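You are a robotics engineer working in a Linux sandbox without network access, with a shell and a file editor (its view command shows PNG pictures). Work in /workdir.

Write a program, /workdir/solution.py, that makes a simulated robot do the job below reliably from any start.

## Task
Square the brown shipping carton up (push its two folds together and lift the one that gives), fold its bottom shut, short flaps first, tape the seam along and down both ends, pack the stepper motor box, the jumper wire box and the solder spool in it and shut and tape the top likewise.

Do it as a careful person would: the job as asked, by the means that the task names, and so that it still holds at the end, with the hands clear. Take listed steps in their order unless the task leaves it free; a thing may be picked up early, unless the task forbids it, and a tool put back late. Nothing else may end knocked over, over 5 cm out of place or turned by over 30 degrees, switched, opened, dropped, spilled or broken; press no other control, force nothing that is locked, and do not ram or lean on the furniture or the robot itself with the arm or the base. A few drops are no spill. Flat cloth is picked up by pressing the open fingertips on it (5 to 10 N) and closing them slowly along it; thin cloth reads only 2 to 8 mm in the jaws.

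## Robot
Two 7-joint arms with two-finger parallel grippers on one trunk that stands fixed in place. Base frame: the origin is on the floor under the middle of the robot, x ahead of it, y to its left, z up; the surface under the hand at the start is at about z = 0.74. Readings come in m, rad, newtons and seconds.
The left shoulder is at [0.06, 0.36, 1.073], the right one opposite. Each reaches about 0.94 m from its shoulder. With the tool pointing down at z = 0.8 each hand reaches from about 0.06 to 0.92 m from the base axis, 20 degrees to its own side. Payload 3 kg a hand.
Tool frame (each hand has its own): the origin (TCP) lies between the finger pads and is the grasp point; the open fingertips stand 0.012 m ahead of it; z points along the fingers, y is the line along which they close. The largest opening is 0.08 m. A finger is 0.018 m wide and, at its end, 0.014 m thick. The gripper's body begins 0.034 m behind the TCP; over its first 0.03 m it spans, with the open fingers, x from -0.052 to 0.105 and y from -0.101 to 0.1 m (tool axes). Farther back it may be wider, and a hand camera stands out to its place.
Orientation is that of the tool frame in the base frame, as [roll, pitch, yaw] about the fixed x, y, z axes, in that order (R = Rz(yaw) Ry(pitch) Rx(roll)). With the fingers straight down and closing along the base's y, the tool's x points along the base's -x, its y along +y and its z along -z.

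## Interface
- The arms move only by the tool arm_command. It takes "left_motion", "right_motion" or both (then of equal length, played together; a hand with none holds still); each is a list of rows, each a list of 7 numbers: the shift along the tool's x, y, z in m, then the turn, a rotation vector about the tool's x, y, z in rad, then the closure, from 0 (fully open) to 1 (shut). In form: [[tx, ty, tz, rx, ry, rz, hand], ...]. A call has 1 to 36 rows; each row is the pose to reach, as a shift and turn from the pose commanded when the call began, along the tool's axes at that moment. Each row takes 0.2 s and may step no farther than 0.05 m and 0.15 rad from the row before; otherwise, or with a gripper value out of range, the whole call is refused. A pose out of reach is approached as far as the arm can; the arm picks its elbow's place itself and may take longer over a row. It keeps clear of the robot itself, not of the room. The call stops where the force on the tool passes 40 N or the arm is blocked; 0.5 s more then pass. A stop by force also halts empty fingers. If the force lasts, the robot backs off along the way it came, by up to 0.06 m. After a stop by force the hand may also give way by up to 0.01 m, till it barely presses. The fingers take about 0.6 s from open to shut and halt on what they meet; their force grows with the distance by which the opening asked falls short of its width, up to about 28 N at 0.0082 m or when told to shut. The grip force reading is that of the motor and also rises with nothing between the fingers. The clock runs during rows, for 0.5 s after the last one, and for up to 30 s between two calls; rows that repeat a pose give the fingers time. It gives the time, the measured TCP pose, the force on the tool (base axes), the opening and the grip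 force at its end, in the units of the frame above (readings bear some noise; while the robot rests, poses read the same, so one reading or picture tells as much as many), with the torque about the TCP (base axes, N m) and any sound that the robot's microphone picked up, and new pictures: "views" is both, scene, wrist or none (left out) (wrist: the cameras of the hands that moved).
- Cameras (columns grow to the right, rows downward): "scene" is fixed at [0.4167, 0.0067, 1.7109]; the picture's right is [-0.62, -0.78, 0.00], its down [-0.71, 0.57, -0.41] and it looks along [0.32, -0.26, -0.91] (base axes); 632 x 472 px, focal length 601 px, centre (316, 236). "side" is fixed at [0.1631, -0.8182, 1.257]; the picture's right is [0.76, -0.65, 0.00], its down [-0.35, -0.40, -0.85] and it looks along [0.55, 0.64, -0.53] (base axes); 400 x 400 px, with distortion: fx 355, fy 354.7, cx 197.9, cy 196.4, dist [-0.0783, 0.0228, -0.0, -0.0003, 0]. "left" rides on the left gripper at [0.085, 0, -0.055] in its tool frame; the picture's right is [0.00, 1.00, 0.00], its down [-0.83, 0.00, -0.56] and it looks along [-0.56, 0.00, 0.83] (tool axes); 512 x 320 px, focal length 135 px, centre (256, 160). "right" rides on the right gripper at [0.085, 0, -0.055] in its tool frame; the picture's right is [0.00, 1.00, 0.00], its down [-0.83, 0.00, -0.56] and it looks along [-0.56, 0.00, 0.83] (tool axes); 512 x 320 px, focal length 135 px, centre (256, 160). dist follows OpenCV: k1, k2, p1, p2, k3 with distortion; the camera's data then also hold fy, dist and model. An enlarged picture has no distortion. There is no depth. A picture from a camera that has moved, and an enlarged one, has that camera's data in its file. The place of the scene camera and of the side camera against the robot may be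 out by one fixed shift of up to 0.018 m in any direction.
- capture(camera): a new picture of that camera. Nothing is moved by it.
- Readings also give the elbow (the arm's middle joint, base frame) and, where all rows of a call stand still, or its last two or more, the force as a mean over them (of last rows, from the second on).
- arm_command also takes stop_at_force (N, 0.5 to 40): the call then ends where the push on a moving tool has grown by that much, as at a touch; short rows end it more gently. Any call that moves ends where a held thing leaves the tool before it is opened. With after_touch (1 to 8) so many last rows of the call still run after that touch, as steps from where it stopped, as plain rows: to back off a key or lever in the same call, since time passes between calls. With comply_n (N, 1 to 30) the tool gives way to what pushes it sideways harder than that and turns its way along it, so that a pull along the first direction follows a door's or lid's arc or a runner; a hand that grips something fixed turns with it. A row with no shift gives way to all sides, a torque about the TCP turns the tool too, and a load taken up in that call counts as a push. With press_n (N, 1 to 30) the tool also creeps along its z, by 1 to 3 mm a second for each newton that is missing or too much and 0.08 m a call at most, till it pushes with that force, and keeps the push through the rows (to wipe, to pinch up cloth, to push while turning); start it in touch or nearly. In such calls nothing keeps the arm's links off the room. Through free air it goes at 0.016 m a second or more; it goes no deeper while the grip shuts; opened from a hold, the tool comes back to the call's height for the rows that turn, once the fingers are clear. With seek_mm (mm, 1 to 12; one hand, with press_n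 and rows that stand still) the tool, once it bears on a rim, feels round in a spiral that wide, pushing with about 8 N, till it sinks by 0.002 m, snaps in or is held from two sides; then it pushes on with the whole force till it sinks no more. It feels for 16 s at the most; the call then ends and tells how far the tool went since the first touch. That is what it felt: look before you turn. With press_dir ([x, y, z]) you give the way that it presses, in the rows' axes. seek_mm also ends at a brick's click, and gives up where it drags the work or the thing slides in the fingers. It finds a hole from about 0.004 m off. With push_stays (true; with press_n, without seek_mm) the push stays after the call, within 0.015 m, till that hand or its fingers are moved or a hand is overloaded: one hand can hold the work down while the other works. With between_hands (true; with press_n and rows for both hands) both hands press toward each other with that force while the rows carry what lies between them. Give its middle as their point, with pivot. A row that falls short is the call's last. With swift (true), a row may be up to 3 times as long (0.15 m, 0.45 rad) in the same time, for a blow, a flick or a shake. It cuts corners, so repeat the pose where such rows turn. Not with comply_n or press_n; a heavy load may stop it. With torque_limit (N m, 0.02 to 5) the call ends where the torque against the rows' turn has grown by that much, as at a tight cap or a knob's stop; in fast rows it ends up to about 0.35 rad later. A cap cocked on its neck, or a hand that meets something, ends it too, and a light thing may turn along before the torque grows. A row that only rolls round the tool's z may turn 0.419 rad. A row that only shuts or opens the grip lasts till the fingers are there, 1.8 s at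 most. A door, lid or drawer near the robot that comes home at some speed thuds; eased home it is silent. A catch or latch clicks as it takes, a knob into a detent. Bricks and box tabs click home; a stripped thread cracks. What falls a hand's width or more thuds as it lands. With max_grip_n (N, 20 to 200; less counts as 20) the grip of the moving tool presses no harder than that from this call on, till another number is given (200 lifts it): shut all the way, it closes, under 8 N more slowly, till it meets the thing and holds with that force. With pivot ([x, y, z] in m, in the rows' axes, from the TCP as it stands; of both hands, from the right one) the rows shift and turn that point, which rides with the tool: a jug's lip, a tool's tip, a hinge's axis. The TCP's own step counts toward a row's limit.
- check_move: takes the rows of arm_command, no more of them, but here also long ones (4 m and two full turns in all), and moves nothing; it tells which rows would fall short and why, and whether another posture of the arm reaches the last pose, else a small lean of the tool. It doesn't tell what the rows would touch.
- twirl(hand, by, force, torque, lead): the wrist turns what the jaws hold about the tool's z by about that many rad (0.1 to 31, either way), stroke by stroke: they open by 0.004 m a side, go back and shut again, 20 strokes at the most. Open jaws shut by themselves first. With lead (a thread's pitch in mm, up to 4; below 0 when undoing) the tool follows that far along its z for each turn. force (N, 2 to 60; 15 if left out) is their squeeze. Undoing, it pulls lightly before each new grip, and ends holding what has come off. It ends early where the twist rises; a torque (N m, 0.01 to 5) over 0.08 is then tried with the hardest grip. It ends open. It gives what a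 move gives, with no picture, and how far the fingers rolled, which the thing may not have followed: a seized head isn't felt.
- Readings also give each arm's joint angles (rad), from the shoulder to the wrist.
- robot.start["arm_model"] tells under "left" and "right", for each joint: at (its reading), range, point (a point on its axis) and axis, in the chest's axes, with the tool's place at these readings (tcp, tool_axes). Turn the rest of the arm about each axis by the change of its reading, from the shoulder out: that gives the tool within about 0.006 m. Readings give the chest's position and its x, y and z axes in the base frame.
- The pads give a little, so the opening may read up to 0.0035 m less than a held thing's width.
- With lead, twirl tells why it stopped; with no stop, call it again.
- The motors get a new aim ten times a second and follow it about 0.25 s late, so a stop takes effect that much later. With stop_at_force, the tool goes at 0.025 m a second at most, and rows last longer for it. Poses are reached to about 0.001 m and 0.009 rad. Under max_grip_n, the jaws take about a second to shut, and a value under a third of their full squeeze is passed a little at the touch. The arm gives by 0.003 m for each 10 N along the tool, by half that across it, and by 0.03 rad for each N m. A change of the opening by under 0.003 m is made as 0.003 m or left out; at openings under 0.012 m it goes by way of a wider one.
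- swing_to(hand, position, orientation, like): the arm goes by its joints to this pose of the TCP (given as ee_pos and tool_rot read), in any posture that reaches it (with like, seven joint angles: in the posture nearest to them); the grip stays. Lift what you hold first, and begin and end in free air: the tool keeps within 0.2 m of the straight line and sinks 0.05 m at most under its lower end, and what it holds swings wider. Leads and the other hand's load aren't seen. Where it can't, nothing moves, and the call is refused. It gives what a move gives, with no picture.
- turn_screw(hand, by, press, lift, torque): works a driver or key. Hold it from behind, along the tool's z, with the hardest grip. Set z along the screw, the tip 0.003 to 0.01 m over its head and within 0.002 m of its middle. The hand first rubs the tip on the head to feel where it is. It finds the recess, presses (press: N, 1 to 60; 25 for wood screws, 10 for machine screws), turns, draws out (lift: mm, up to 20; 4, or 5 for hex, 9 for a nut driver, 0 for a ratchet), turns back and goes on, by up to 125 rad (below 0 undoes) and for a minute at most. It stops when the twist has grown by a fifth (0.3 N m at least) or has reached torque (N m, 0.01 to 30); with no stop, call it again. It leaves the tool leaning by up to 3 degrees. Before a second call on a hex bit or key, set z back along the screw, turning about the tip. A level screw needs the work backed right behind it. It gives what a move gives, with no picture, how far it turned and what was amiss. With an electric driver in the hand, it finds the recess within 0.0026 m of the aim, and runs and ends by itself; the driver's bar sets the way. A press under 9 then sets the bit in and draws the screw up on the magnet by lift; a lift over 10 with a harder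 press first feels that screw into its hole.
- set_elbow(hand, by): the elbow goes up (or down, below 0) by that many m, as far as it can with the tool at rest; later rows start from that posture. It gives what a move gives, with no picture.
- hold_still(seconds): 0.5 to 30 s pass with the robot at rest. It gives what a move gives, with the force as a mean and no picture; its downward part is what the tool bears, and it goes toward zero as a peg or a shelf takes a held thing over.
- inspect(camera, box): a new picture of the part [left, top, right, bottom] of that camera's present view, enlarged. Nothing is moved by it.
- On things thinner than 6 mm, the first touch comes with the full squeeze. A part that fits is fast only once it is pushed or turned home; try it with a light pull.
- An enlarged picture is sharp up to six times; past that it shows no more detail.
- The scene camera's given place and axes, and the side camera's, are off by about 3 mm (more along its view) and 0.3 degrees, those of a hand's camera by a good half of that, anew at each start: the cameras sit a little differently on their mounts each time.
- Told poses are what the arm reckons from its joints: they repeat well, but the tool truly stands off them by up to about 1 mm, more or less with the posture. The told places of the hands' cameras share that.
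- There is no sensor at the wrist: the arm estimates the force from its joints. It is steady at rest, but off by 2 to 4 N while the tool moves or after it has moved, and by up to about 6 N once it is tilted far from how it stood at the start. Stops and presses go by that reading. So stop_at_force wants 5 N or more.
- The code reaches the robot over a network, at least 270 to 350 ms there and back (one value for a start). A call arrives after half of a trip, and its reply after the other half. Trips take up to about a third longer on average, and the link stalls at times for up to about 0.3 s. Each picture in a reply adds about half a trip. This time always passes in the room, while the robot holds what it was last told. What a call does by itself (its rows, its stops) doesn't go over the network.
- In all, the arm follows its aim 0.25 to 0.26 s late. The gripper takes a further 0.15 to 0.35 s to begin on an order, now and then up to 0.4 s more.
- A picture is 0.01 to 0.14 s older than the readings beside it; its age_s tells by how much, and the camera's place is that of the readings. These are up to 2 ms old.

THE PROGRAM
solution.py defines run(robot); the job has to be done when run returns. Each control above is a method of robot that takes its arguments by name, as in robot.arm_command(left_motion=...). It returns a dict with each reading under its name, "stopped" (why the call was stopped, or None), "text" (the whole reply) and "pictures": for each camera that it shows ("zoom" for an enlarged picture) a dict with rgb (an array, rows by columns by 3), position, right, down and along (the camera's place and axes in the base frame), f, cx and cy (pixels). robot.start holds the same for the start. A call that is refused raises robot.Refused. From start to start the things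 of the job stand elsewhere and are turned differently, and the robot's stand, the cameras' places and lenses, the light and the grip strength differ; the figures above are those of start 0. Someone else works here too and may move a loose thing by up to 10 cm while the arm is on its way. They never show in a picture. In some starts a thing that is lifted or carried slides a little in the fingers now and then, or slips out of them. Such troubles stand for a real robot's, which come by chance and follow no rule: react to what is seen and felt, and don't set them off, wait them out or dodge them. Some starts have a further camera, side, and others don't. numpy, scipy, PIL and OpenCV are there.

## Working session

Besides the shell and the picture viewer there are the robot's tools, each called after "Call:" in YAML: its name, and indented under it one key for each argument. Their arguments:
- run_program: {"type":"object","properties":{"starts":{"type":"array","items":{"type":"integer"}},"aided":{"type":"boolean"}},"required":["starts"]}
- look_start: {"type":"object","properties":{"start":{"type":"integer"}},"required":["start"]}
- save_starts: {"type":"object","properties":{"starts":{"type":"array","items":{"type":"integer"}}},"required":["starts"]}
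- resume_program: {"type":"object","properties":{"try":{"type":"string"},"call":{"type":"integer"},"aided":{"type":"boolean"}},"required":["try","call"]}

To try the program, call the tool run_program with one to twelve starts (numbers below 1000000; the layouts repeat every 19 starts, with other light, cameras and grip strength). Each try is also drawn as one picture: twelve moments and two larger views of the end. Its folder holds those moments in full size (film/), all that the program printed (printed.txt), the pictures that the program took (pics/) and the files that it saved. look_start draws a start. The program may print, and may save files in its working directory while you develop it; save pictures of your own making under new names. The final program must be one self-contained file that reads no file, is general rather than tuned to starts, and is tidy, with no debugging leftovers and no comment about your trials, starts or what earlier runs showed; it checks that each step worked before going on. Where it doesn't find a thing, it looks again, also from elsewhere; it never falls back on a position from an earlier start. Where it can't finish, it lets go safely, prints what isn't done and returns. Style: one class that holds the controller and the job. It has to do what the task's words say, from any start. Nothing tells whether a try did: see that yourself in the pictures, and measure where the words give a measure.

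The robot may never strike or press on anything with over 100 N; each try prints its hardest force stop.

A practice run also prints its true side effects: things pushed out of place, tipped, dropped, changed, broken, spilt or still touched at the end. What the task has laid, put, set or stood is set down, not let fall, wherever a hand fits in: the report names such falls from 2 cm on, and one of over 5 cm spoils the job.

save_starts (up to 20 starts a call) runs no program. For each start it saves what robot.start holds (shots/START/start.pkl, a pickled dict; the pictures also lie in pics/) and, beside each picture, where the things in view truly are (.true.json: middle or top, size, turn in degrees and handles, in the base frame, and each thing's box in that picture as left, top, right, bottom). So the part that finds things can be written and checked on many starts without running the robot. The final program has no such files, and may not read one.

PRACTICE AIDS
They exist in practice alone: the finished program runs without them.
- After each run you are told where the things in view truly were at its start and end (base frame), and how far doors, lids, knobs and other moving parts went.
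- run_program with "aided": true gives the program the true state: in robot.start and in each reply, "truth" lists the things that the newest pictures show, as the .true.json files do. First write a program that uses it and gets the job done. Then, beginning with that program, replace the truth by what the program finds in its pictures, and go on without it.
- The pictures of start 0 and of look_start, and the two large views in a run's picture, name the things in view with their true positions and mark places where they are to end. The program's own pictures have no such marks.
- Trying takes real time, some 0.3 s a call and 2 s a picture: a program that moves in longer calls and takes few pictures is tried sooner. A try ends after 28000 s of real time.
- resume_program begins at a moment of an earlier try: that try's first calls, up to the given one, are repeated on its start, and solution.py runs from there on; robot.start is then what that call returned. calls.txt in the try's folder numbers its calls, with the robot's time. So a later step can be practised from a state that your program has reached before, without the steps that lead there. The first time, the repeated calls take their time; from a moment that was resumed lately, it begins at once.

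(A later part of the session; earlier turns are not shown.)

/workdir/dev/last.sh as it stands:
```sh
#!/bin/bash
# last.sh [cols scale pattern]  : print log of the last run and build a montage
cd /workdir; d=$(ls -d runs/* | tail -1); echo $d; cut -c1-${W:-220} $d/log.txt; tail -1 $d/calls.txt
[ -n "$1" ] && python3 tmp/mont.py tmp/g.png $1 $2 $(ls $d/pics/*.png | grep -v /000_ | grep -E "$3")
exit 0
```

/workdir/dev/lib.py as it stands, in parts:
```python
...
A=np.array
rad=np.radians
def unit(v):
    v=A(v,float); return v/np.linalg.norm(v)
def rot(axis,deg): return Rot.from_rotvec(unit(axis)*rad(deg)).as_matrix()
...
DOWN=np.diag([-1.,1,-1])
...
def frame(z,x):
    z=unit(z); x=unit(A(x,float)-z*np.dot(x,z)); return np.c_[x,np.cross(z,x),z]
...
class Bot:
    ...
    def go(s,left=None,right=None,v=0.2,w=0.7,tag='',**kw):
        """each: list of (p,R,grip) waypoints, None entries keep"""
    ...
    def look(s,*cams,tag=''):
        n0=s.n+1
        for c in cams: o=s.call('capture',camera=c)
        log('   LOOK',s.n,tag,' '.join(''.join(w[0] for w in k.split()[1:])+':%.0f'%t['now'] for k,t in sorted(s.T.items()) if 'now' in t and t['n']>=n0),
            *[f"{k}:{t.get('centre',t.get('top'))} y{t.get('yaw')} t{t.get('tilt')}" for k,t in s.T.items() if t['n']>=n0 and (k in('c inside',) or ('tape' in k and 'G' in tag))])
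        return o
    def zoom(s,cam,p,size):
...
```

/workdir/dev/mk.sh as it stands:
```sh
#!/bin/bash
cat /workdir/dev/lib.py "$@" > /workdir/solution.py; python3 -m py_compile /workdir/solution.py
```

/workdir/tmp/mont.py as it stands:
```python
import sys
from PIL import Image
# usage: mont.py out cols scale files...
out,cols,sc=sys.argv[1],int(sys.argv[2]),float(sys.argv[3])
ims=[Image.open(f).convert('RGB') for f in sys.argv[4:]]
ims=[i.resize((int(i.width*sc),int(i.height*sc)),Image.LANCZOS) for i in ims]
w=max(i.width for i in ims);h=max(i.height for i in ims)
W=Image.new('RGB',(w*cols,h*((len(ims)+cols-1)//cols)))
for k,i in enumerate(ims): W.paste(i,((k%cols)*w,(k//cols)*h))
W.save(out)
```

Call:
run_program:
  starts: [2]
  aided: true

```text
start 2: the program crashed; ended at 3 s after 2 calls; force stops 0; side effects: none; picture: runs/007_start2/film.png
truly, at the start (base frame, m): brown shipping carton middle [0.562, -0.084, 0.742], turned -93.0 degrees; stepper motor box middle [0.848, -0.01, 0.764], turned 120.0 degrees; brown shipping carton inside top [0.518, -0.081, 0.818], turned -93.0 degrees; jumper wire box middle [0.636, 0.107, 0.755], turned 81.0 degrees; solder spool middle [0.813, 0.095, 0.755], turned 72.0 degrees; brown shipping carton back wall middle [0.553, -0.233, 0.751], turned to 178.0 degrees (shut 90.0, open 0.0); brown shipping carton right wall middle [0.551, -0.269, 0.744], turned to 2.0 degrees (shut 90.0, open 0.0); brown shipping carton back top flap middle [0.642, -0.238, 0.751], turned to 0.0 degrees (shut 90.0, open 0.0); brown shipping carton back bottom flap middle [0.465, -0.228, 0.751], turned to 0.0 degrees (shut 90.0, open 0.0); brown shipping carton right bottom flap middle [0.467, -0.264, 0.744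], turned to -0.0 degrees (shut 90.0, open 0.0); purple resistor block middle [0.712, 0.418, 0.765], turned -90.0 degrees; brown shipping carton front top flap middle [0.651, -0.089, 0.742], turned to 0.0 degrees (shut 90.0, open 0.0); brown shipping carton left wall middle [0.564, -0.049, 0.748], turned to 2.0 degrees (shut 90.0, open 0.0); brown shipping carton front bottom flap middle [0.473, -0.079, 0.742], turned to 0.0 degrees (shut 90.0, open 0.0); brown shipping carton left top flap middle [0.649, -0.053, 0.748], turned to 0.0 degrees (shut 90.0, open 0.0); blue resistor block middle [0.782, 0.418, 0.765], turned -90.0 degrees
truly, at the end (base frame, m): brown shipping carton middle [0.562, -0.084, 0.742], turned -93.0 degrees; stepper motor box middle [0.848, -0.01, 0.764], turned 120.0 degrees; brown shipping carton inside top [0.518, -0.081, 0.818], turned -93.0 degrees; jumper wire box middle [0.636, 0.107, 0.755], turned 81.0 degrees; solder spool middle [0.813, 0.095, 0.755], turned 72.0 degrees; brown shipping carton right bottom flap middle [0.467, -0.264, 0.744], turned to -0.0 degrees (shut 90.0, open 0.0); brown shipping carton back bottom flap middle [0.465, -0.228, 0.751], turned to 0.0 degrees (shut 90.0, open 0.0); brown shipping carton right wall middle [0.551, -0.269, 0.744], turned to 2.0 degrees (shut 90.0, open 0.0); purple resistor block middle [0.712, 0.418, 0.765], turned -90.0 degrees; brown shipping carton back wall middle [0.553, -0.233, 0.751], turned to 178.0 degrees (shut 90.0, open 0.0); transistor block middle [0.712, 0.47, 0.766], turned -90.0 degrees; brown shipping carton back top flap middle [0.642, -0.238, 0.751], turned to 0.0 degrees (shut 90.0, open 0.0); blue resistor block middle [0.782, 0.418, 0.765], turned -90.0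 degrees; block holder middle [0.747, 0.47, 0.748], turned -90.0 degrees; brown shipping carton left bottom flap middle [0.479, -0.044, 0.748], turned to 0.0 degrees (shut 90.0, open 0.0); capacitor block middle [0.782, 0.47, 0.766], turned -90.0 degrees
truly, parts that move: brown shipping carton back wall turns from 90 (shut) to 0 (open) degrees: 178 at the start, 178 to 178 on the way, 178 at the end; brown shipping carton right wall turns from 90 (shut) to 0 (open) degrees: 2 at the start, 2 to 2 on the way, 2 at the end; brown shipping carton back top flap turns from 90 (shut) to 0 (open) degrees: 0 at the start, 0 to 0 on the way, 0 at the end; brown shipping carton back bottom flap turns from 90 (shut) to 0 (open) degrees: 0 at the start, 0 to 0 on the way, 0 at the end; brown shipping carton right bottom flap turns from 90 (shut) to 0 (open) degrees: -0 at the start, -0 to -0 on the way, -0 at the end; brown shipping carton front top flap turns from 90 (shut) to 0 (open) degrees: 0 at the start, 0 to 0 on the way, 0 at the end; brown shipping carton left wall turns from 90 (shut) to 0 (open) degrees: 2 at the start, 2 to 2 on the way, 2 at the end; brown shipping carton front bottom flap turns from 90 (shut) to 0 (open) degrees: 0 at the start, 0 to 0 on the way, 0 at the end
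Traceback (most recent call last):
  File "solution.py", line 96, in run
    b.look('scene',tag='G'); g=b.T['red tape gun']; log(g)
                               ~~~^^^^^^^^^^^^^^^^
KeyError: 'red tape gun'
```

```bash
cd /workdir; dev/last.sh 4 0.8 'right|side|zoom'
```

```text
runs/007_start2
   LOOK 2 G bbf:0 btf:0 bw:178 lbf:0 rbf:-0 rw:2 c inside:[0.518, -0.081, 0.818] y-93.0 tNone
2 3.0 s captureTraceback (most recent call last):
  File "/workdir/tmp/mont.py", line 7, in <module>
    w=max(i.width for i in ims);h=max(i.height for i in ims)
ValueError: max() iterable argument is empty
```

View /workdir/tmp/g.png

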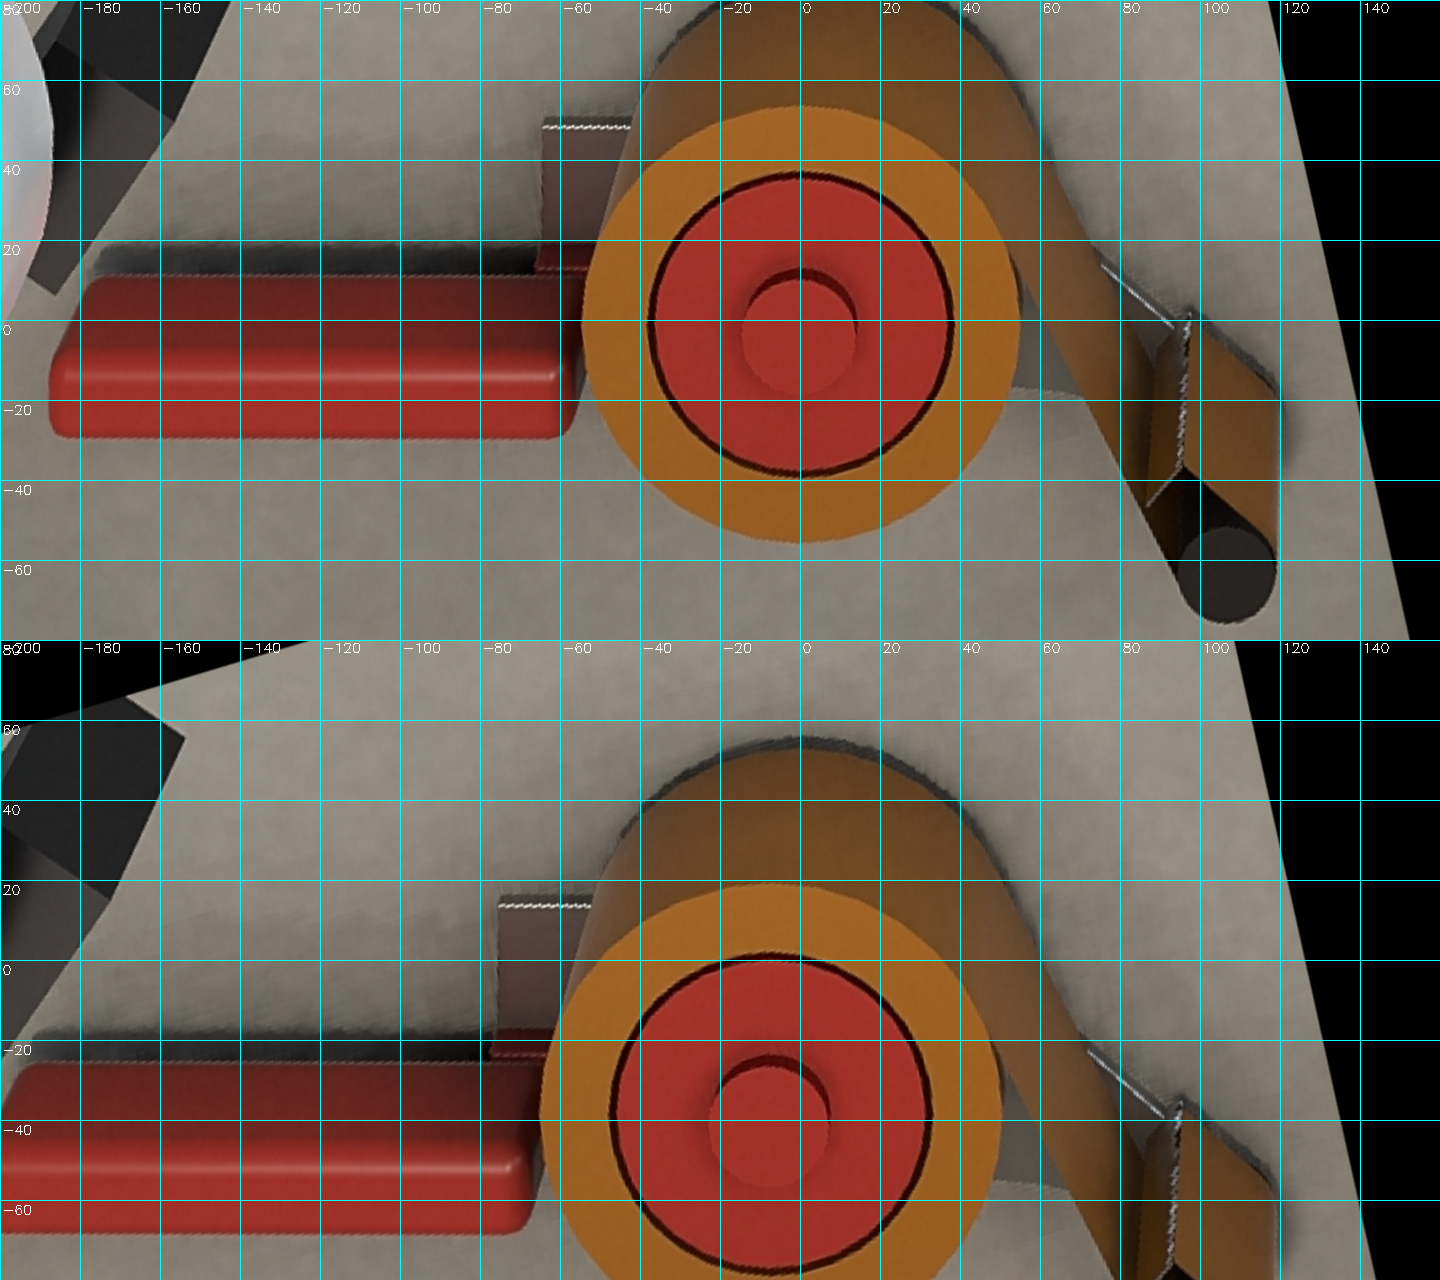

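```bash
cd /workdir; sed -i "s/b.look('scene',tag='G'); g=b.T\['red tape gun'\]; log(g)/g=dict(centre=A([.693,-.579,.769]),yaw=2); g['handles']=[g['centre']+rot(Z,2)@A([-.0926,-.017,0])]/" dev/e2.py; dev/mk.sh dev/e2.py; sed -i 's#^cd /workdir; d=#cd /workdir; rm -f tmp/g.png; d=#' dev/last.sh
```

```text
(no output)
```

Call:
run_program:
  starts: [2]

```text
start 2: the program ran to its end; ended at 44 s after 30 calls; force stops 0; side effects: spares carton left is still touched; spares carton left bottom is still touched; spares gun is still touched; picture: runs/008_start2/film.png
truly, at the start (base frame, m): brown shipping carton middle [0.562, -0.084, 0.742], turned -93.0 degrees; stepper motor box middle [0.848, -0.01, 0.764], turned 120.0 degrees; brown shipping carton inside top [0.518, -0.081, 0.818], turned -93.0 degrees; jumper wire box middle [0.636, 0.107, 0.755], turned 81.0 degrees; solder spool middle [0.813, 0.095, 0.755], turned 72.0 degrees; brown shipping carton back wall middle [0.553, -0.233, 0.751], turned to 178.0 degrees (shut 90.0, open 0.0); brown shipping carton right wall middle [0.551, -0.269, 0.744], turned to 2.0 degrees (shut 90.0, open 0.0); brown shipping carton back top flap middle [0.642, -0.238, 0.751], turned to 0.0 degrees (shut 90.0, open 0.0); brown shipping carton back bottom flap middle [0.465, -0.228, 0.751], turned to 0.0 degrees (shut 90.0, open 0.0); brown shipping carton right bottom flap middle [0.467, -0.264, 0.744], turned to -0.0 degrees (shut 90.0, open 0.0); purple resistor block middle [0.712, 0.418, 0.765], turned -90.0 degrees; brown shipping carton front top flap middle [0.651, -0.089, 0.742], turned to 0.0 degrees (shut 90.0, open 0.0); brown shipping carton left wall middle [0.564, -0.049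, 0.748], turned to 2.0 degrees (shut 90.0, open 0.0); brown shipping carton front bottom flap middle [0.473, -0.079, 0.742], turned to 0.0 degrees (shut 90.0, open 0.0); brown shipping carton left top flap middle [0.649, -0.053, 0.748], turned to 0.0 degrees (shut 90.0, open 0.0); blue resistor block middle [0.782, 0.418, 0.765], turned -90.0 degrees
truly, at the end (base frame, m): brown shipping carton middle [0.562, -0.084, 0.742], turned -93.0 degrees; stepper motor box middle [0.848, -0.01, 0.764], turned 120.0 degrees; brown shipping carton inside top [0.518, -0.081, 0.818], turned -93.0 degrees; jumper wire box middle [0.636, 0.107, 0.755], turned 81.0 degrees; solder spool middle [0.813, 0.095, 0.755], turned 72.0 degrees; brown shipping carton left wall middle [0.565, -0.049, 0.748], turned to 2.0 degrees (shut 90.0, open 0.0); red tape gun middle [0.525, -0.198, 0.934], turned 1.0 degrees; brown shipping carton left bottom flap middle [0.48, -0.044, 0.748], turned to 0.1 degrees (shut 90.0, open 0.0); brown shipping carton left top flap middle [0.649, -0.054, 0.748], turned to 0.0 degrees (shut 90.0, open 0.0); brown shipping carton front bottom flap middle [0.474, -0.079, 0.742], turned to 0.0 degrees (shut 90.0, open 0.0); brown shipping carton front top flap middle [0.651, -0.089, 0.742], turned to 0.0 degrees (shut 90.0, open 0.0); brown shipping carton back bottom flap middle [0.465, -0.228, 0.751], turned to 0.0 degrees (shut 90.0, open 0.0); brown shipping carton back wall middle [0.553, -0.234, 0.751], turned to 178.0 degrees (shut 90.0, open 0.0); brown shipping carton right bottom flap middle [0.467, -0.263, 0.744], turned to -0.0 degrees (shut 90.0, open 0.0); brown shipping carton right wall middle [0.551, -0.269, 0.744], turned to 2.0 degrees (shut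 90.0, open 0.0); brown shipping carton back top flap middle [0.642, -0.239, 0.751], turned to 0.5 degrees (shut 90.0, open 0.0)
truly, parts that move: brown shipping carton back wall turns from 90 (shut) to 0 (open) degrees: 178 at the start, 178 to 178 on the way, 178 at the end; brown shipping carton right wall turns from 90 (shut) to 0 (open) degrees: 2 at the start, 2 to 2 on the way, 2 at the end; brown shipping carton back top flap turns from 90 (shut) to 0 (open) degrees: 0 at the start, 0 to 0.5 on the way, 0.5 at the end; brown shipping carton back bottom flap turns from 90 (shut) to 0 (open) degrees: 0 at the start, 0 to 0 on the way, 0 at the end; brown shipping carton right bottom flap turns from 90 (shut) to 0 (open) degrees: -0 at the start, -0 to -0 on the way, -0 at the end; brown shipping carton front top flap turns from 90 (shut) to 0 (open) degrees: 0 at the start, 0 to 0 on the way, 0 at the end; brown shipping carton left wall turns from 90 (shut) to 0 (open) degrees: 2 at the start, 2 to 2 on the way, 2 at the end; brown shipping carton front bottom flap turns from 90 (shut) to 0 (open) degrees: 0 at the start, 0 to 0 on the way, 0 at the end
```

```bash
cd /workdir; dev/last.sh 4 0.75 'right|side|zoom'
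```

```text
runs/008_start2
   LOOK 4  
#5 t10 at r p[ 0.6519 -0.5945  0.7697] e[0.  0.3 0.7] er0.2 F[1.6, 0.5, -0.2] gap0.056 g0.1
#6 t12 grip r p[ 0.6517 -0.5945  0.7698] e[-0.2  0.3  0.8] er0.2 F[-0.2, 0.0, 3.3] gap0.0221 g24.6
   LOOK 7  
#8 t14 up+ r p[ 0.6516 -0.5945  0.7994] e[-0.3  0.3  0.4] er0.4 F[1.7, -0.3, -4.6] gap0.0221 g24.6 M[-0.2, 0.3, 0.08] q[-0.18  0.68 -0.21  1.86  0.21  0.64 -0.6 ]
   LOOK 10  
#11 t16 up+ r p[ 0.6518 -0.5947  0.9982] e[-0.1  0.1 -0.8] er0.3 F[1.5, -0.7, -4.8] gap0.0221 g24.1 M[-0.11, 0.2, 0.06] q[-0.14  0.34 -0.26  1.81  0.1   1.   -0.53]
   LOOK 12  
#13 t21 pose+ r p[ 0.5747 -0.3003  1.0654] e[ 0.3 -0.3 -0.4] er0.3 F[1.2, -0.1, -5.0] gap0.0221 g24.2 M[0.42, -0.01, 0.25] q[-0.27  0.26 -0.04  2.14  1.34  1.79  0.02]
   LOOK 16  
#18 t28 hold l p[ 0.5618 -0.021   0.7618] e[ 1.8 -1.  16.8] er0.1 F[-0.4, -0.8, 1.7] gap0.08 g0.0
    !! ['stopped in row 7 (left hand): the force on the tool changed by as much as was asked; the commanded pose now li']
#19 t30 pose+ r p[ 0.5747 -0.1992  0.9457] e[ 0.3  0.8 -0.1] er0.3 F[1.5, -1.6, -3.5] gap0.0221 g25.0 M[0.2, -0.16, 0.18] q[-0.15  0.47  0.06  2.17  1.47  1.6  -0.19]
#20 t33 touch+ r p[ 0.575  -0.1996  0.9246] e[ 0.6  0.4 18.8] er0.8 F[1.4, -1.7, -2.0] gap0.0221 g25.5 M[0.18, -0.06, 0.17] q[-0.15  0.52  0.06  2.15  1.46  1.6  -0.24]
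    !! ['stopped in row 14 (right hand): the force on the tool changed by as much as was asked; the commanded pose now ']
   LOOK 22  
#23 t37 drag+ r p[ 0.5441 -0.1997  0.9251] e[-0.9 -0.1  0.5] er0.3 F[-1.2, 0.1, 3.7] gap0.0221 g24.3 M[-0.01, -0.56, -0.07] q[-0.16  0.46  0.06  2.25  1.46  1.6  -0.28]
#24 t39 drag+ r p[ 0.5146 -0.1997  0.9253] e[-0.4 -0.1  0.7] er0.5 F[0.8, 0.3, 1.2] gap0.0221 g24.7 M[0.24, -0.51, 0.14] q[-0.17  0.41  0.06  2.34  1.45  1.6  -0.32]
#25 t40 drag+ r p[ 0.4847 -0.2     0.9255] e[-0.3 -0.4  0.9] er0.6 F[0.8, -1.3, 0.3] gap0.0221 g25.4 M[-0.03, -0.39, 0.02] q[-0.17  0.36  0.05  2.43  1.45  1.6  -0.35]
   LOOK 27  
#28 t43 lift+ r p[ 0.4843 -0.1999  0.9555] e[-0.7 -0.3  0.9] er0.6 F[0.3, -1.1, -3.3] gap0.0221 g24.4 M[0.07, -0.02, 0.04] q[-0.18  0.27  0.05  2.46  1.45  1.61 -0.3 ]
   LOOK 30  
30 44.0 s capture
```

View /workdir/tmp/g.png

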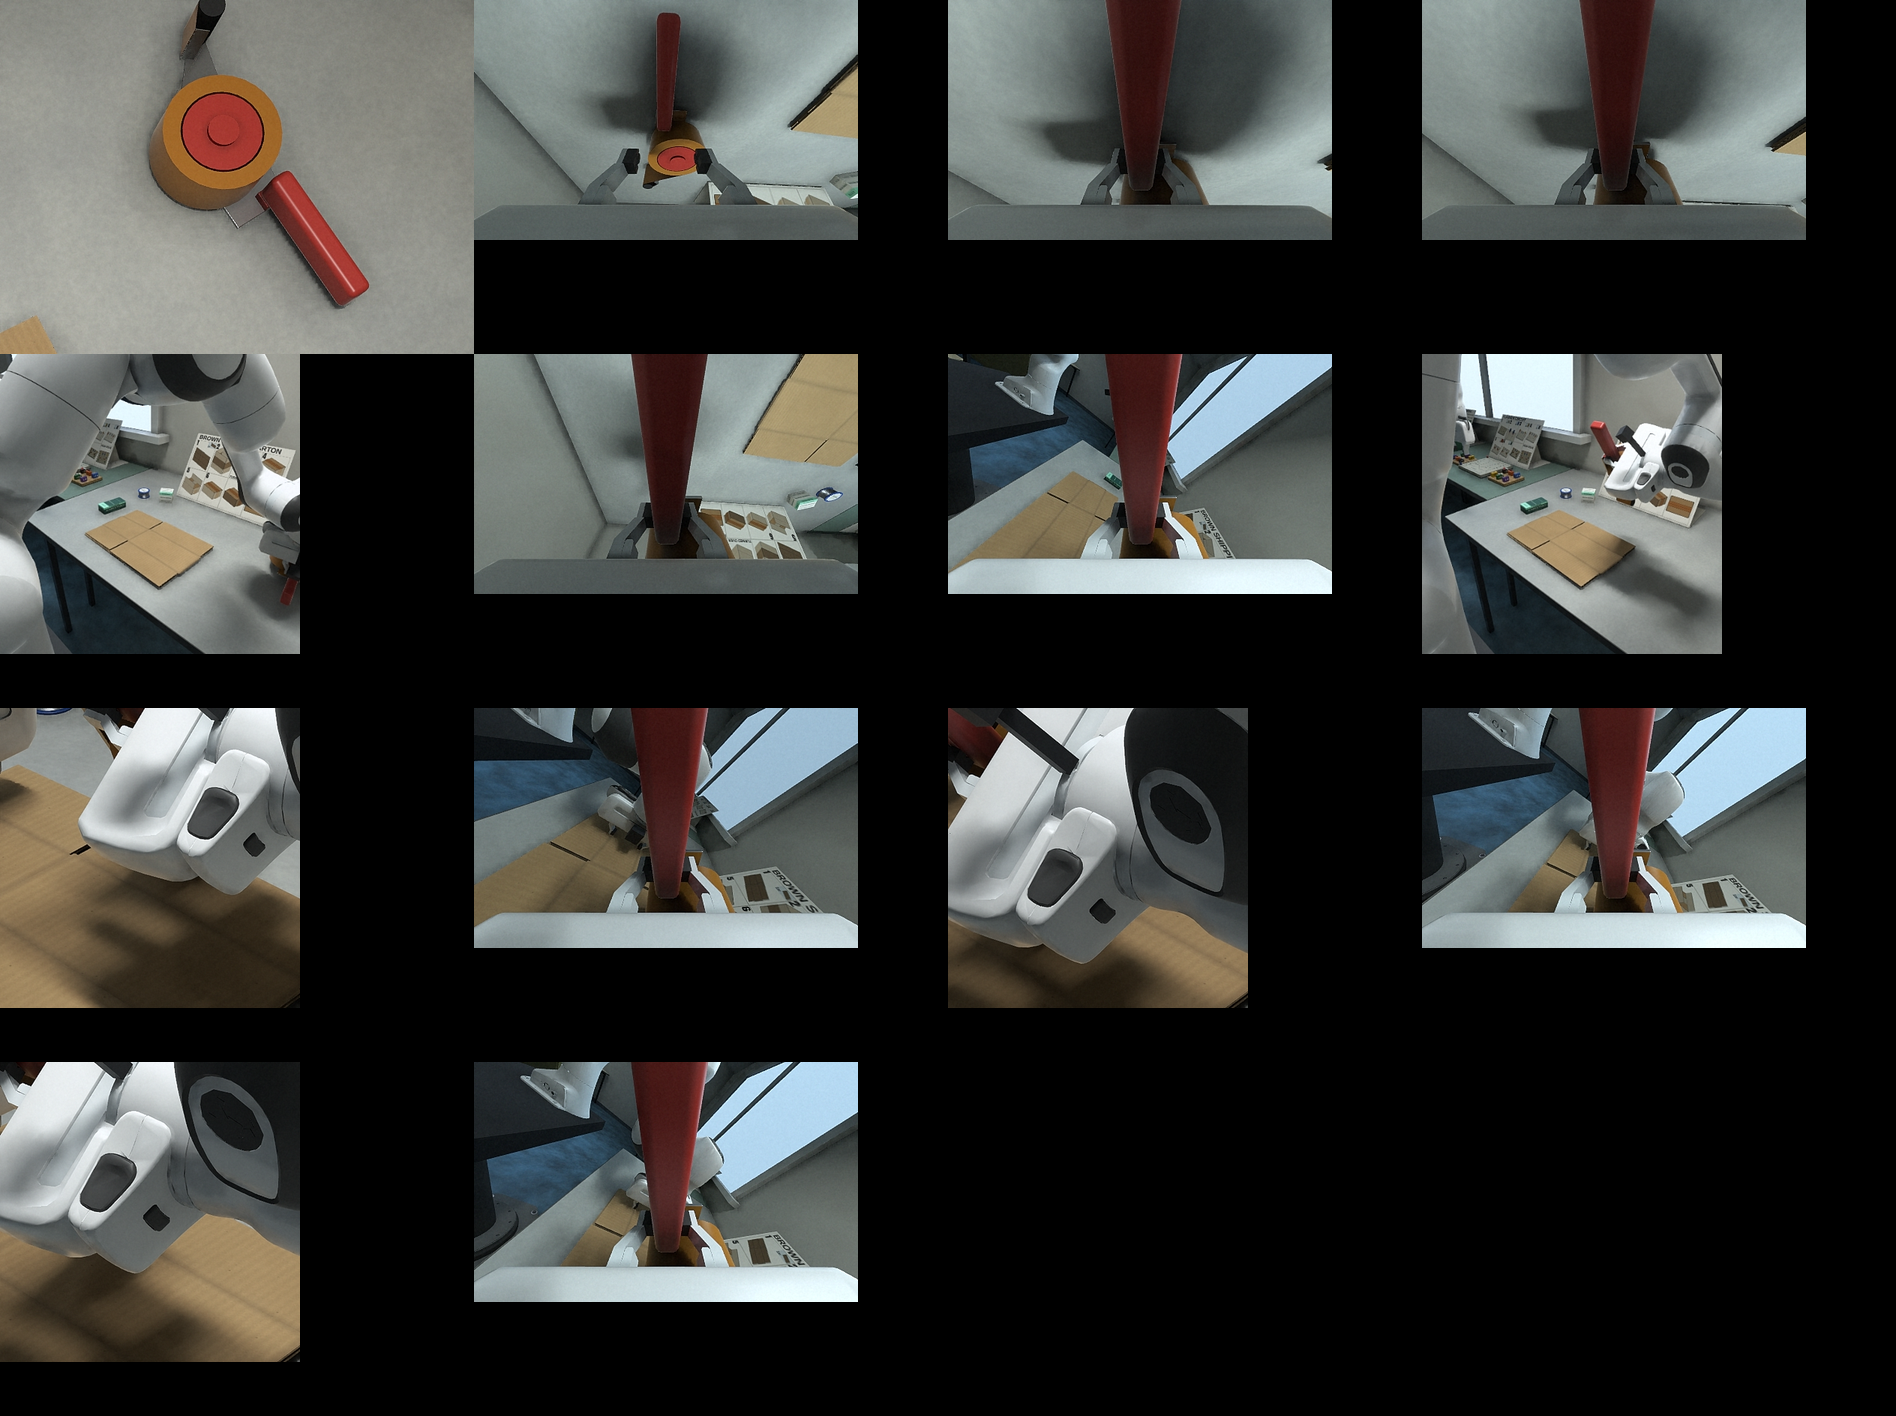

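```bash
cd /workdir; cat > dev/e2.py <<'E'
ROLLER=A([.107,-.063,0])
def run(robot):
    b=Bot(robot)
    gp=A([-.075,-.022,0]); RG=DOWN
    def gun(c,T,n):
        G=np.c_[-Z,-T,np.cross(Z,T)]@rot(Z,-n)
        return (A(c)+G@(gp-ROLLER),G@RG)
    hold=b.cmd['left']
    def see(p,s=0.2):
        b.go(left=[(hold[0]+Z*0.03,),(A([.66,-0.09,.80]),frame([-.3,-1,-.9],[0,0,1]),0)])
        b.zoom('left',p,s)
    def back():
        b.go(left=[(hold[0]+Z*0.03,hold[1]),(hold[0]-Z*0.004,)],tag='hold')
    see([.61,-.2,.77]); back()
    b.go(right=gun([.55,-.2,.81],-X,-40),v=0.02,tag='pull+')
    b.go(right=gun([.53,-.2,.81],-X,-40),v=0.02,tag='pull+')
    see([.58,-.2,.78]); back()
    b.go(right=gun([.56,-.2,.80],-X,-40),v=0.02,tag='slack+')
    see([.58,-.2,.78]); back()
    b.go(right=gun([.50,-.2,.759],-X,-40),v=0.02,tag='down+')
    for n in (0,20,35):
        b.go(right=[gun([.50,-.2,.759],-X,k) for k in np.linspace({0:-40,20:0,35:20}[n],n,6)],w=0.3,tag=f'tilt{n}+')
    see([.56,-.2,.78],0.3)
    b.zoom('scene',[.58,-.2,.78],0.3)
E
dev/mk.sh dev/e2.py
```

```text
(no output)
```

Call:
resume_program:
  try: "008_start2"
  call: 28
  aided: true

```text
start 2: the program ran to its end; ended at 107 s after 24 calls; force stops 2, the hardest at 40 N; side effects: spares gun is still touched; picture: runs/009_start2/film.png
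truly, at the start (base frame, m): brown shipping carton middle [0.562, -0.084, 0.742], turned -93.0 degrees; stepper motor box middle [0.848, -0.01, 0.764], turned 120.0 degrees; brown shipping carton inside top [0.518, -0.081, 0.818], turned -93.0 degrees; jumper wire box middle [0.636, 0.107, 0.755], turned 81.0 degrees; solder spool middle [0.813, 0.095, 0.755], turned 72.0 degrees; brown shipping carton back wall middle [0.553, -0.233, 0.751], turned to 178.0 degrees (shut 90.0, open 0.0); brown shipping carton right wall middle [0.551, -0.269, 0.744], turned to 2.0 degrees (shut 90.0, open 0.0); brown shipping carton back top flap middle [0.642, -0.238, 0.751], turned to 0.0 degrees (shut 90.0, open 0.0); brown shipping carton back bottom flap middle [0.465, -0.228, 0.751], turned to 0.0 degrees (shut 90.0, open 0.0); brown shipping carton right bottom flap middle [0.467, -0.264, 0.744], turned to -0.0 degrees (shut 90.0, open 0.0); purple resistor block middle [0.712, 0.418, 0.765], turned -90.0 degrees; brown shipping carton front top flap middle [0.651, -0.089, 0.742], turned to 0.0 degrees (shut 90.0, open 0.0); brown shipping carton left wall middle [0.564, -0.049, 0.748], turned to 2.0 degrees (shut 90.0, open 0.0); brown shipping carton front bottom flap middle [0.473, -0.079, 0.742], turned to 0.0 degrees (shut 90.0, open 0.0); brown shipping carton left top flap middle [0.649, -0.053, 0.748], turned to 0.0 degrees (shut 90.0, open 0.0); blue resistor block middle [0.782, 0.418, 0.765], turned -90.0 degrees
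truly, at the end (base frame, m): stepper motor box middle [0.848, -0.01, 0.764], turned 120.0 degrees; brown shipping carton inside top [0.519, -0.082, 0.819], turned -94.0 degrees; jumper wire box middle [0.636, 0.107, 0.755], turned 81.0 degrees; solder spool middle [0.813, 0.095, 0.755], turned 72.0 degrees; brown shipping carton front top flap middle [0.652, -0.091, 0.742], turned to 0.0 degrees (shut 90.0, open 0.0); brown shipping carton left top flap middle [0.651, -0.055, 0.749], turned to 0.0 degrees (shut 90.0, open 0.0); red tape gun middle [0.626, -0.199, 0.843], turned -180.0 degrees; brown shipping carton left wall middle [0.566, -0.05, 0.749], turned to 2.0 degrees (shut 90.0, open 0.0); brown shipping carton back top flap middle [0.642, -0.24, 0.75], turned to 0.5 degrees (shut 90.0, open 0.0); brown shipping carton back wall middle [0.553, -0.234, 0.751], turned to 178.0 degrees (shut 90.0, open 0.0); brown shipping carton right wall middle [0.551, -0.269, 0.744], turned to 2.0 degrees (shut 90.0, open 0.0); brown shipping carton left bottom flap middle [0.481, -0.044, 0.749], turned to 0.2 degrees (shut 90.0, open 0.0); brown shipping carton front bottom flap middle [0.475, -0.079, 0.742], turned to 0.1 degrees (shut 90.0, open 0.0); brown shipping carton back bottom flap middle [0.465, -0.228, 0.75], turned to 0.5 degrees (shut 90.0, open 0.0); brown shipping carton right bottom flap middle [0.466, -0.264, 0.744], turned to -0.0 degrees (shut 90.0, open 0.0); leaflet middle [1.01, -0.223, 0.873], turned -90.0 degrees
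truly, parts that move: brown shipping carton back wall turns from 90 (shut) to 0 (open) degrees: 178 at the start, 178 to 178 on the way, 178 at the end; brown shipping carton right wall turns from 90 (shut) to 0 (open) degrees: 2 at the start, 2 to 2 on the way, 2 at the end; brown shipping carton back top flap turns from 90 (shut) to 0 (open) degrees: 0 at the start, 0 to 0.5 on the way, 0.5 at the end; brown shipping carton back bottom flap turns from 90 (shut) to 0 (open) degrees: 0 at the start, 0 to 0.5 on the way, 0.5 at the end; brown shipping carton right bottom flap turns from 90 (shut) to 0 (open) degrees: -0 at the start, -0 to -0 on the way, -0 at the end; brown shipping carton front top flap turns from 90 (shut) to 0 (open) degrees: 0 at the start, 0 to 0 on the way, 0 at the end; brown shipping carton left wall turns from 90 (shut) to 0 (open) degrees: 2 at the start, 2 to 2 on the way, 2 at the end; brown shipping carton front bottom flap turns from 90 (shut) to 0 (open) degrees: 0 at the start, 0 to 0.1 on the way, 0.1 at the end
```

```bash
cd /workdir; dev/last.sh 3 1 'zoom'
```

```text
runs/009_start2
#4 t56 hold l p[ 0.5598 -0.0205  0.7614] e[-1.2  0.   3.6] er0.2 F[-0.7, 0.6, 0.3] gap0.08 g0.1
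    !! ['stopped in row 22 (left hand): the force on the tool passed its limit at 40 N (the readings are from after the']
#5 t58 pull+ r p[ 0.4648 -0.1999  0.9757] e[ 0.4  0.1 -0.1] er0.1 F[1.4, -0.3, -4.5] gap0.0221 g25.2 M[0.21, 0.12, 0.24] q[-0.18  0.18  0.05  2.54  1.45  1.62 -0.27]
#6 t60 pull+ r p[ 0.4442 -0.2001  0.9756] e[-0.2 -0.1 -0.2] er0.1 F[1.1, 0.5, -4.4] gap0.0221 g24.7 M[0.16, 0.15, 0.18] q[-0.18  0.13  0.05  2.6   1.44  1.62 -0.29]
#10 t71 hold l p[ 0.5617 -0.0209  0.7617] e[ 0.7 -0.4  3.9] er0.3 F[-2.3, 1.7, 8.6] gap0.08 g0.1
#11 t74 slack+ r p[ 0.475  -0.2002  0.9657] e[ 0.6 -0.2 -0.1] er0.1 F[-0.7, 0.6, -5.1] gap0.0221 g24.7 M[0.2, -0.03, 0.04] q[-0.18  0.22  0.05  2.5   1.45  1.61 -0.28]
#15 t86 hold l p[ 0.5601 -0.0201  0.7617] e[-0.9  0.4  3.9] er0.5 F[0.0, -0.2, -0.8] gap0.08 g0.0
    !! ['stopped in row 22 (left hand): the force on the tool passed its limit at 40 N (the readings are from after the']
#16 t90 down+ r p[ 0.4152 -0.2003  0.9252] e[ 0.8 -0.3  0.4] er0.6 F[1.5, -1.2, -1.2] gap0.0221 g24.9 M[0.06, -0.16, 0.26] q[-0.18  0.24  0.04  2.63  1.43  1.6  -0.45]
#17 t94 tilt0+ r p[ 0.5429 -0.1997  0.9476] e[1.9 0.3 6.6] er0.4 F[1.5, -0.2, 15.6] gap0.0221 g24.8 M[0.34, 0.28, 0.2] q[-0.16  0.41  0.06  2.27  1.46  1.61  0.47]
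#18 t97 tilt20+ r p[ 0.6014 -0.1998  0.9182] e[0.6 0.2 2.2] er1.0 F[1.0, -0.8, 3.7] gap0.0227 g25.1 M[0.11, 0.55, 0.28] q[-0.15  0.59  0.06  2.05  1.46  1.59  0.87]
#19 t99 tilt35+ r p[ 0.6389 -0.2003  0.8857] e[ 0.9 -0.3  1.1] er1.0 F[-0.6, -0.4, 1.3] gap0.0227 g24.9 M[0.26, 0.42, 0.12] q[-0.14  0.74  0.06  1.88  1.46  1.59  1.16]
52 106.4 s inspect
```

View /workdir/tmp/g.png

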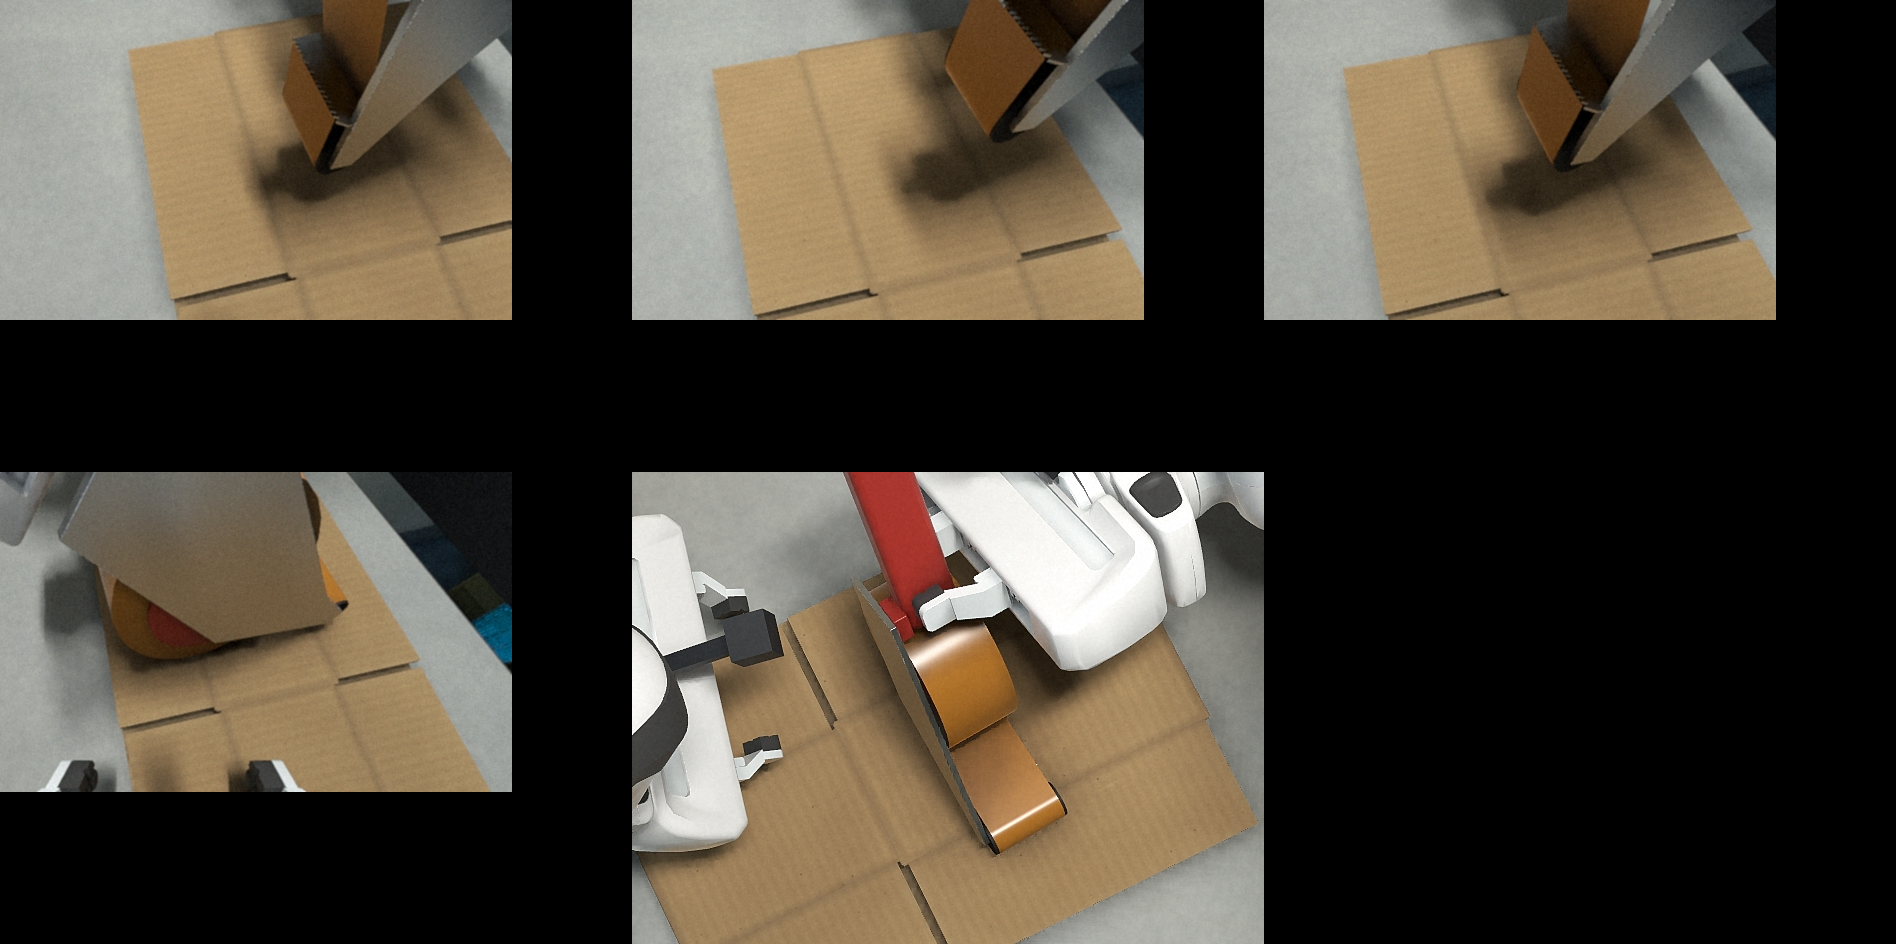

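```bash
cd /workdir
cat > dev/e3.py <<'E'
def run(robot):
    b=Bot(robot)
    t=b.T['c back wall']; a=A(t['pivot']); u=A(b.T['c left wall']['pivot'])-a; u[2]=0; u=unit(u); a[2]=0.74
    B=a+0.37*u; g=0.3; z=Z*0.015
    b.go(left=(B+u*0.025+Z*0.05,frame(-Z,u),g),right=(a-u*0.025+Z*0.05,frame(-Z,-u),g))
    b.go(left=[(B+u*0.025+z,),(B+u*0.007+z,)],right=[(a-u*0.025+z,),(a-u*0.007+z,)],v=0.04,tag='clamp')
    u=Y; w=np.cross(Z,u); B=A([.5,0,.74]); a=B-0.37*u; C=B-0.22*u
    RL,RR=frame(-Z,u),frame(-Z,-u)
    b.go(left=(B+u*0.007+z,RL),right=(a-u*0.007+z,RR),v=0.05,tag='moved')
    def at(ang,F):
        t=rad(ang); d=F/2400
        tilt=22*np.clip((ang-20)/25,0,1); e=B+u*(0.018-d)+Z*0.003
        back=max(0,0.019-0.068/np.tan(t))+max(0,ang-112)*0.002
        L=(e+rot(w,tilt)@(-0.009*u+0.012*Z)+u*back,rot(w,tilt)@RL)
        depth=0.005+0.013*np.clip((ang-30)/50,0,1)
        h=0.003+0.15*np.sin(t)-depth*(1 if ang<90 else np.sin(t))+(0.003*-np.cos(t) if ang>90 else 0)
        x=-(0.15 if ang<90 else 0.15-depth)*np.cos(t)-0.003*np.sin(t)
        return L,(C+u*(x-0.009+d)+Z*(h+0.012),RR)
    def sweep(angs,F=lambda a:1,**k):
        P=[at(x,F(x)) for x in angs]
        b.go(left=[p[0] for p in P],right=[p[1] for p in P],tag=f'a{angs[-1]}',**k)
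    sweep([2],lambda a:28,v=0.02)
    sweep(range(3,12),lambda a:28,v=0.04)
    sweep(range(12,61,2),lambda a:max(2,28*(12/a)**1.6),v=0.05); b.look('side')
    sweep(range(60,91,3),v=0.06); b.look('side')
    sweep(range(90,115,3),v=0.06); b.look('side')
    for m in (129,141,153):
        sweep(range(114,m+1,3),v=0.08); b.look('side')
        sweep(range(m,50,-3),v=0.08); b.look('side',tag='REST')
        if b.T['c left wall']['now']>85: break
        sweep(range(51,115,3),v=0.08)
E
dev/mk.sh dev/e3.py
```

```text
(no output)
```

Call:
run_program:
  starts: [2]
  aided: true

```text
start 2: the program ran to its end; ended at 76 s after 27 calls; force stops 0; side effects: spares carton right is still touched; spares carton left is still touched; picture: runs/010_start2/film.png
truly, at the start (base frame, m): brown shipping carton middle [0.562, -0.084, 0.742], turned -93.0 degrees; stepper motor box middle [0.848, -0.01, 0.764], turned 120.0 degrees; brown shipping carton inside top [0.518, -0.081, 0.818], turned -93.0 degrees; jumper wire box middle [0.636, 0.107, 0.755], turned 81.0 degrees; solder spool middle [0.813, 0.095, 0.755], turned 72.0 degrees; brown shipping carton back wall middle [0.553, -0.233, 0.751], turned to 178.0 degrees (shut 90.0, open 0.0); brown shipping carton right wall middle [0.551, -0.269, 0.744], turned to 2.0 degrees (shut 90.0, open 0.0); brown shipping carton back top flap middle [0.642, -0.238, 0.751], turned to 0.0 degrees (shut 90.0, open 0.0); brown shipping carton back bottom flap middle [0.465, -0.228, 0.751], turned to 0.0 degrees (shut 90.0, open 0.0); brown shipping carton right bottom flap middle [0.467, -0.264, 0.744], turned to -0.0 degrees (shut 90.0, open 0.0); purple resistor block middle [0.712, 0.418, 0.765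], turned -90.0 degrees; brown shipping carton front top flap middle [0.651, -0.089, 0.742], turned to 0.0 degrees (shut 90.0, open 0.0); brown shipping carton left wall middle [0.564, -0.049, 0.748], turned to 2.0 degrees (shut 90.0, open 0.0); brown shipping carton front bottom flap middle [0.473, -0.079, 0.742], turned to 0.0 degrees (shut 90.0, open 0.0); brown shipping carton left top flap middle [0.649, -0.053, 0.748], turned to 0.0 degrees (shut 90.0, open 0.0); blue resistor block middle [0.782, 0.418, 0.765], turned -90.0 degrees
truly, at the end (base frame, m): brown shipping carton middle [0.498, -0.107, 0.745], turned -90.0 degrees; stepper motor box middle [0.848, -0.01, 0.764], turned 120.0 degrees; jumper wire box middle [0.64, 0.124, 0.755], turned 74.0 degrees; solder spool middle [0.813, 0.095, 0.755], turned 72.0 degrees; brown shipping carton right wall middle [0.498, -0.189, 0.813], turned to 114.8 degrees (shut 90.0, open 0.0); brown shipping carton left wall middle [0.499, 0.034, 0.819], turned to 114.8 degrees (shut 90.0, open 0.0); brown shipping carton right top flap middle [0.583, -0.189, 0.813], turned to 0.0 degrees (shut 90.0, open 0.0); brown shipping carton right bottom flap middle [0.413, -0.189, 0.813], turned to 0.0 degrees (shut 90.0, open 0.0); brown shipping carton left top flap middle [0.584, 0.033, 0.819], turned to 1.4 degrees (shut 90.0, open 0.0); brown shipping carton left bottom flap middle [0.414, 0.034, 0.819], turned to 0.0 degrees (shut 90.0, open 0.0); brown shipping carton back wall middle [0.499, -0.048, 0.887], turned to 65.2 degrees (shut 90.0, open 0.0); brown shipping carton back top flap middle [0.587, -0.048, 0.887], turned to 0.1 degrees (shut 90.0, open 0.0); brown shipping carton back bottom flap middle [0.41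, -0.048, 0.887], turned to 0.1 degrees (shut 90.0, open 0.0); brown shipping carton front top flap middle [0.587, -0.107, 0.745], turned to 0.1 degrees (shut 90.0, open 0.0); brown shipping carton front bottom flap middle [0.41, -0.107, 0.745], turned to 0.1 degrees (shut 90.0, open 0.0); purple resistor block middle [0.712, 0.418, 0.765], turned -90.0 degrees
truly, parts that move: brown shipping carton back wall turns from 90 (shut) to 0 (open) degrees: 178 at the start, 53.3 to 178 on the way, 65.2 at the end; brown shipping carton right wall turns from 90 (shut) to 0 (open) degrees: 2 at the start, 2 to 126.7 on the way, 114.8 at the end; brown shipping carton back top flap turns from 90 (shut) to 0 (open) degrees: 0 at the start, 0 to 0.1 on the way, 0.1 at the end; brown shipping carton back bottom flap turns from 90 (shut) to 0 (open) degrees: 0 at the start, 0 to 0.1 on the way, 0.1 at the end; brown shipping carton right bottom flap turns from 90 (shut) to 0 (open) degrees: -0 at the start, -0 to -0 on the way, 0 at the end; brown shipping carton front top flap turns from 90 (shut) to 0 (open) degrees: 0 at the start, 0 to 0.1 on the way, 0.1 at the end; brown shipping carton left wall turns from 90 (shut) to 0 (open) degrees: 2 at the start, 2 to 126.7 on the way, 114.8 at the end; brown shipping carton front bottom flap turns from 90 (shut) to 0 (open) degrees: 0 at the start, 0 to 0.1 on the way, 0.1 at the end
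```

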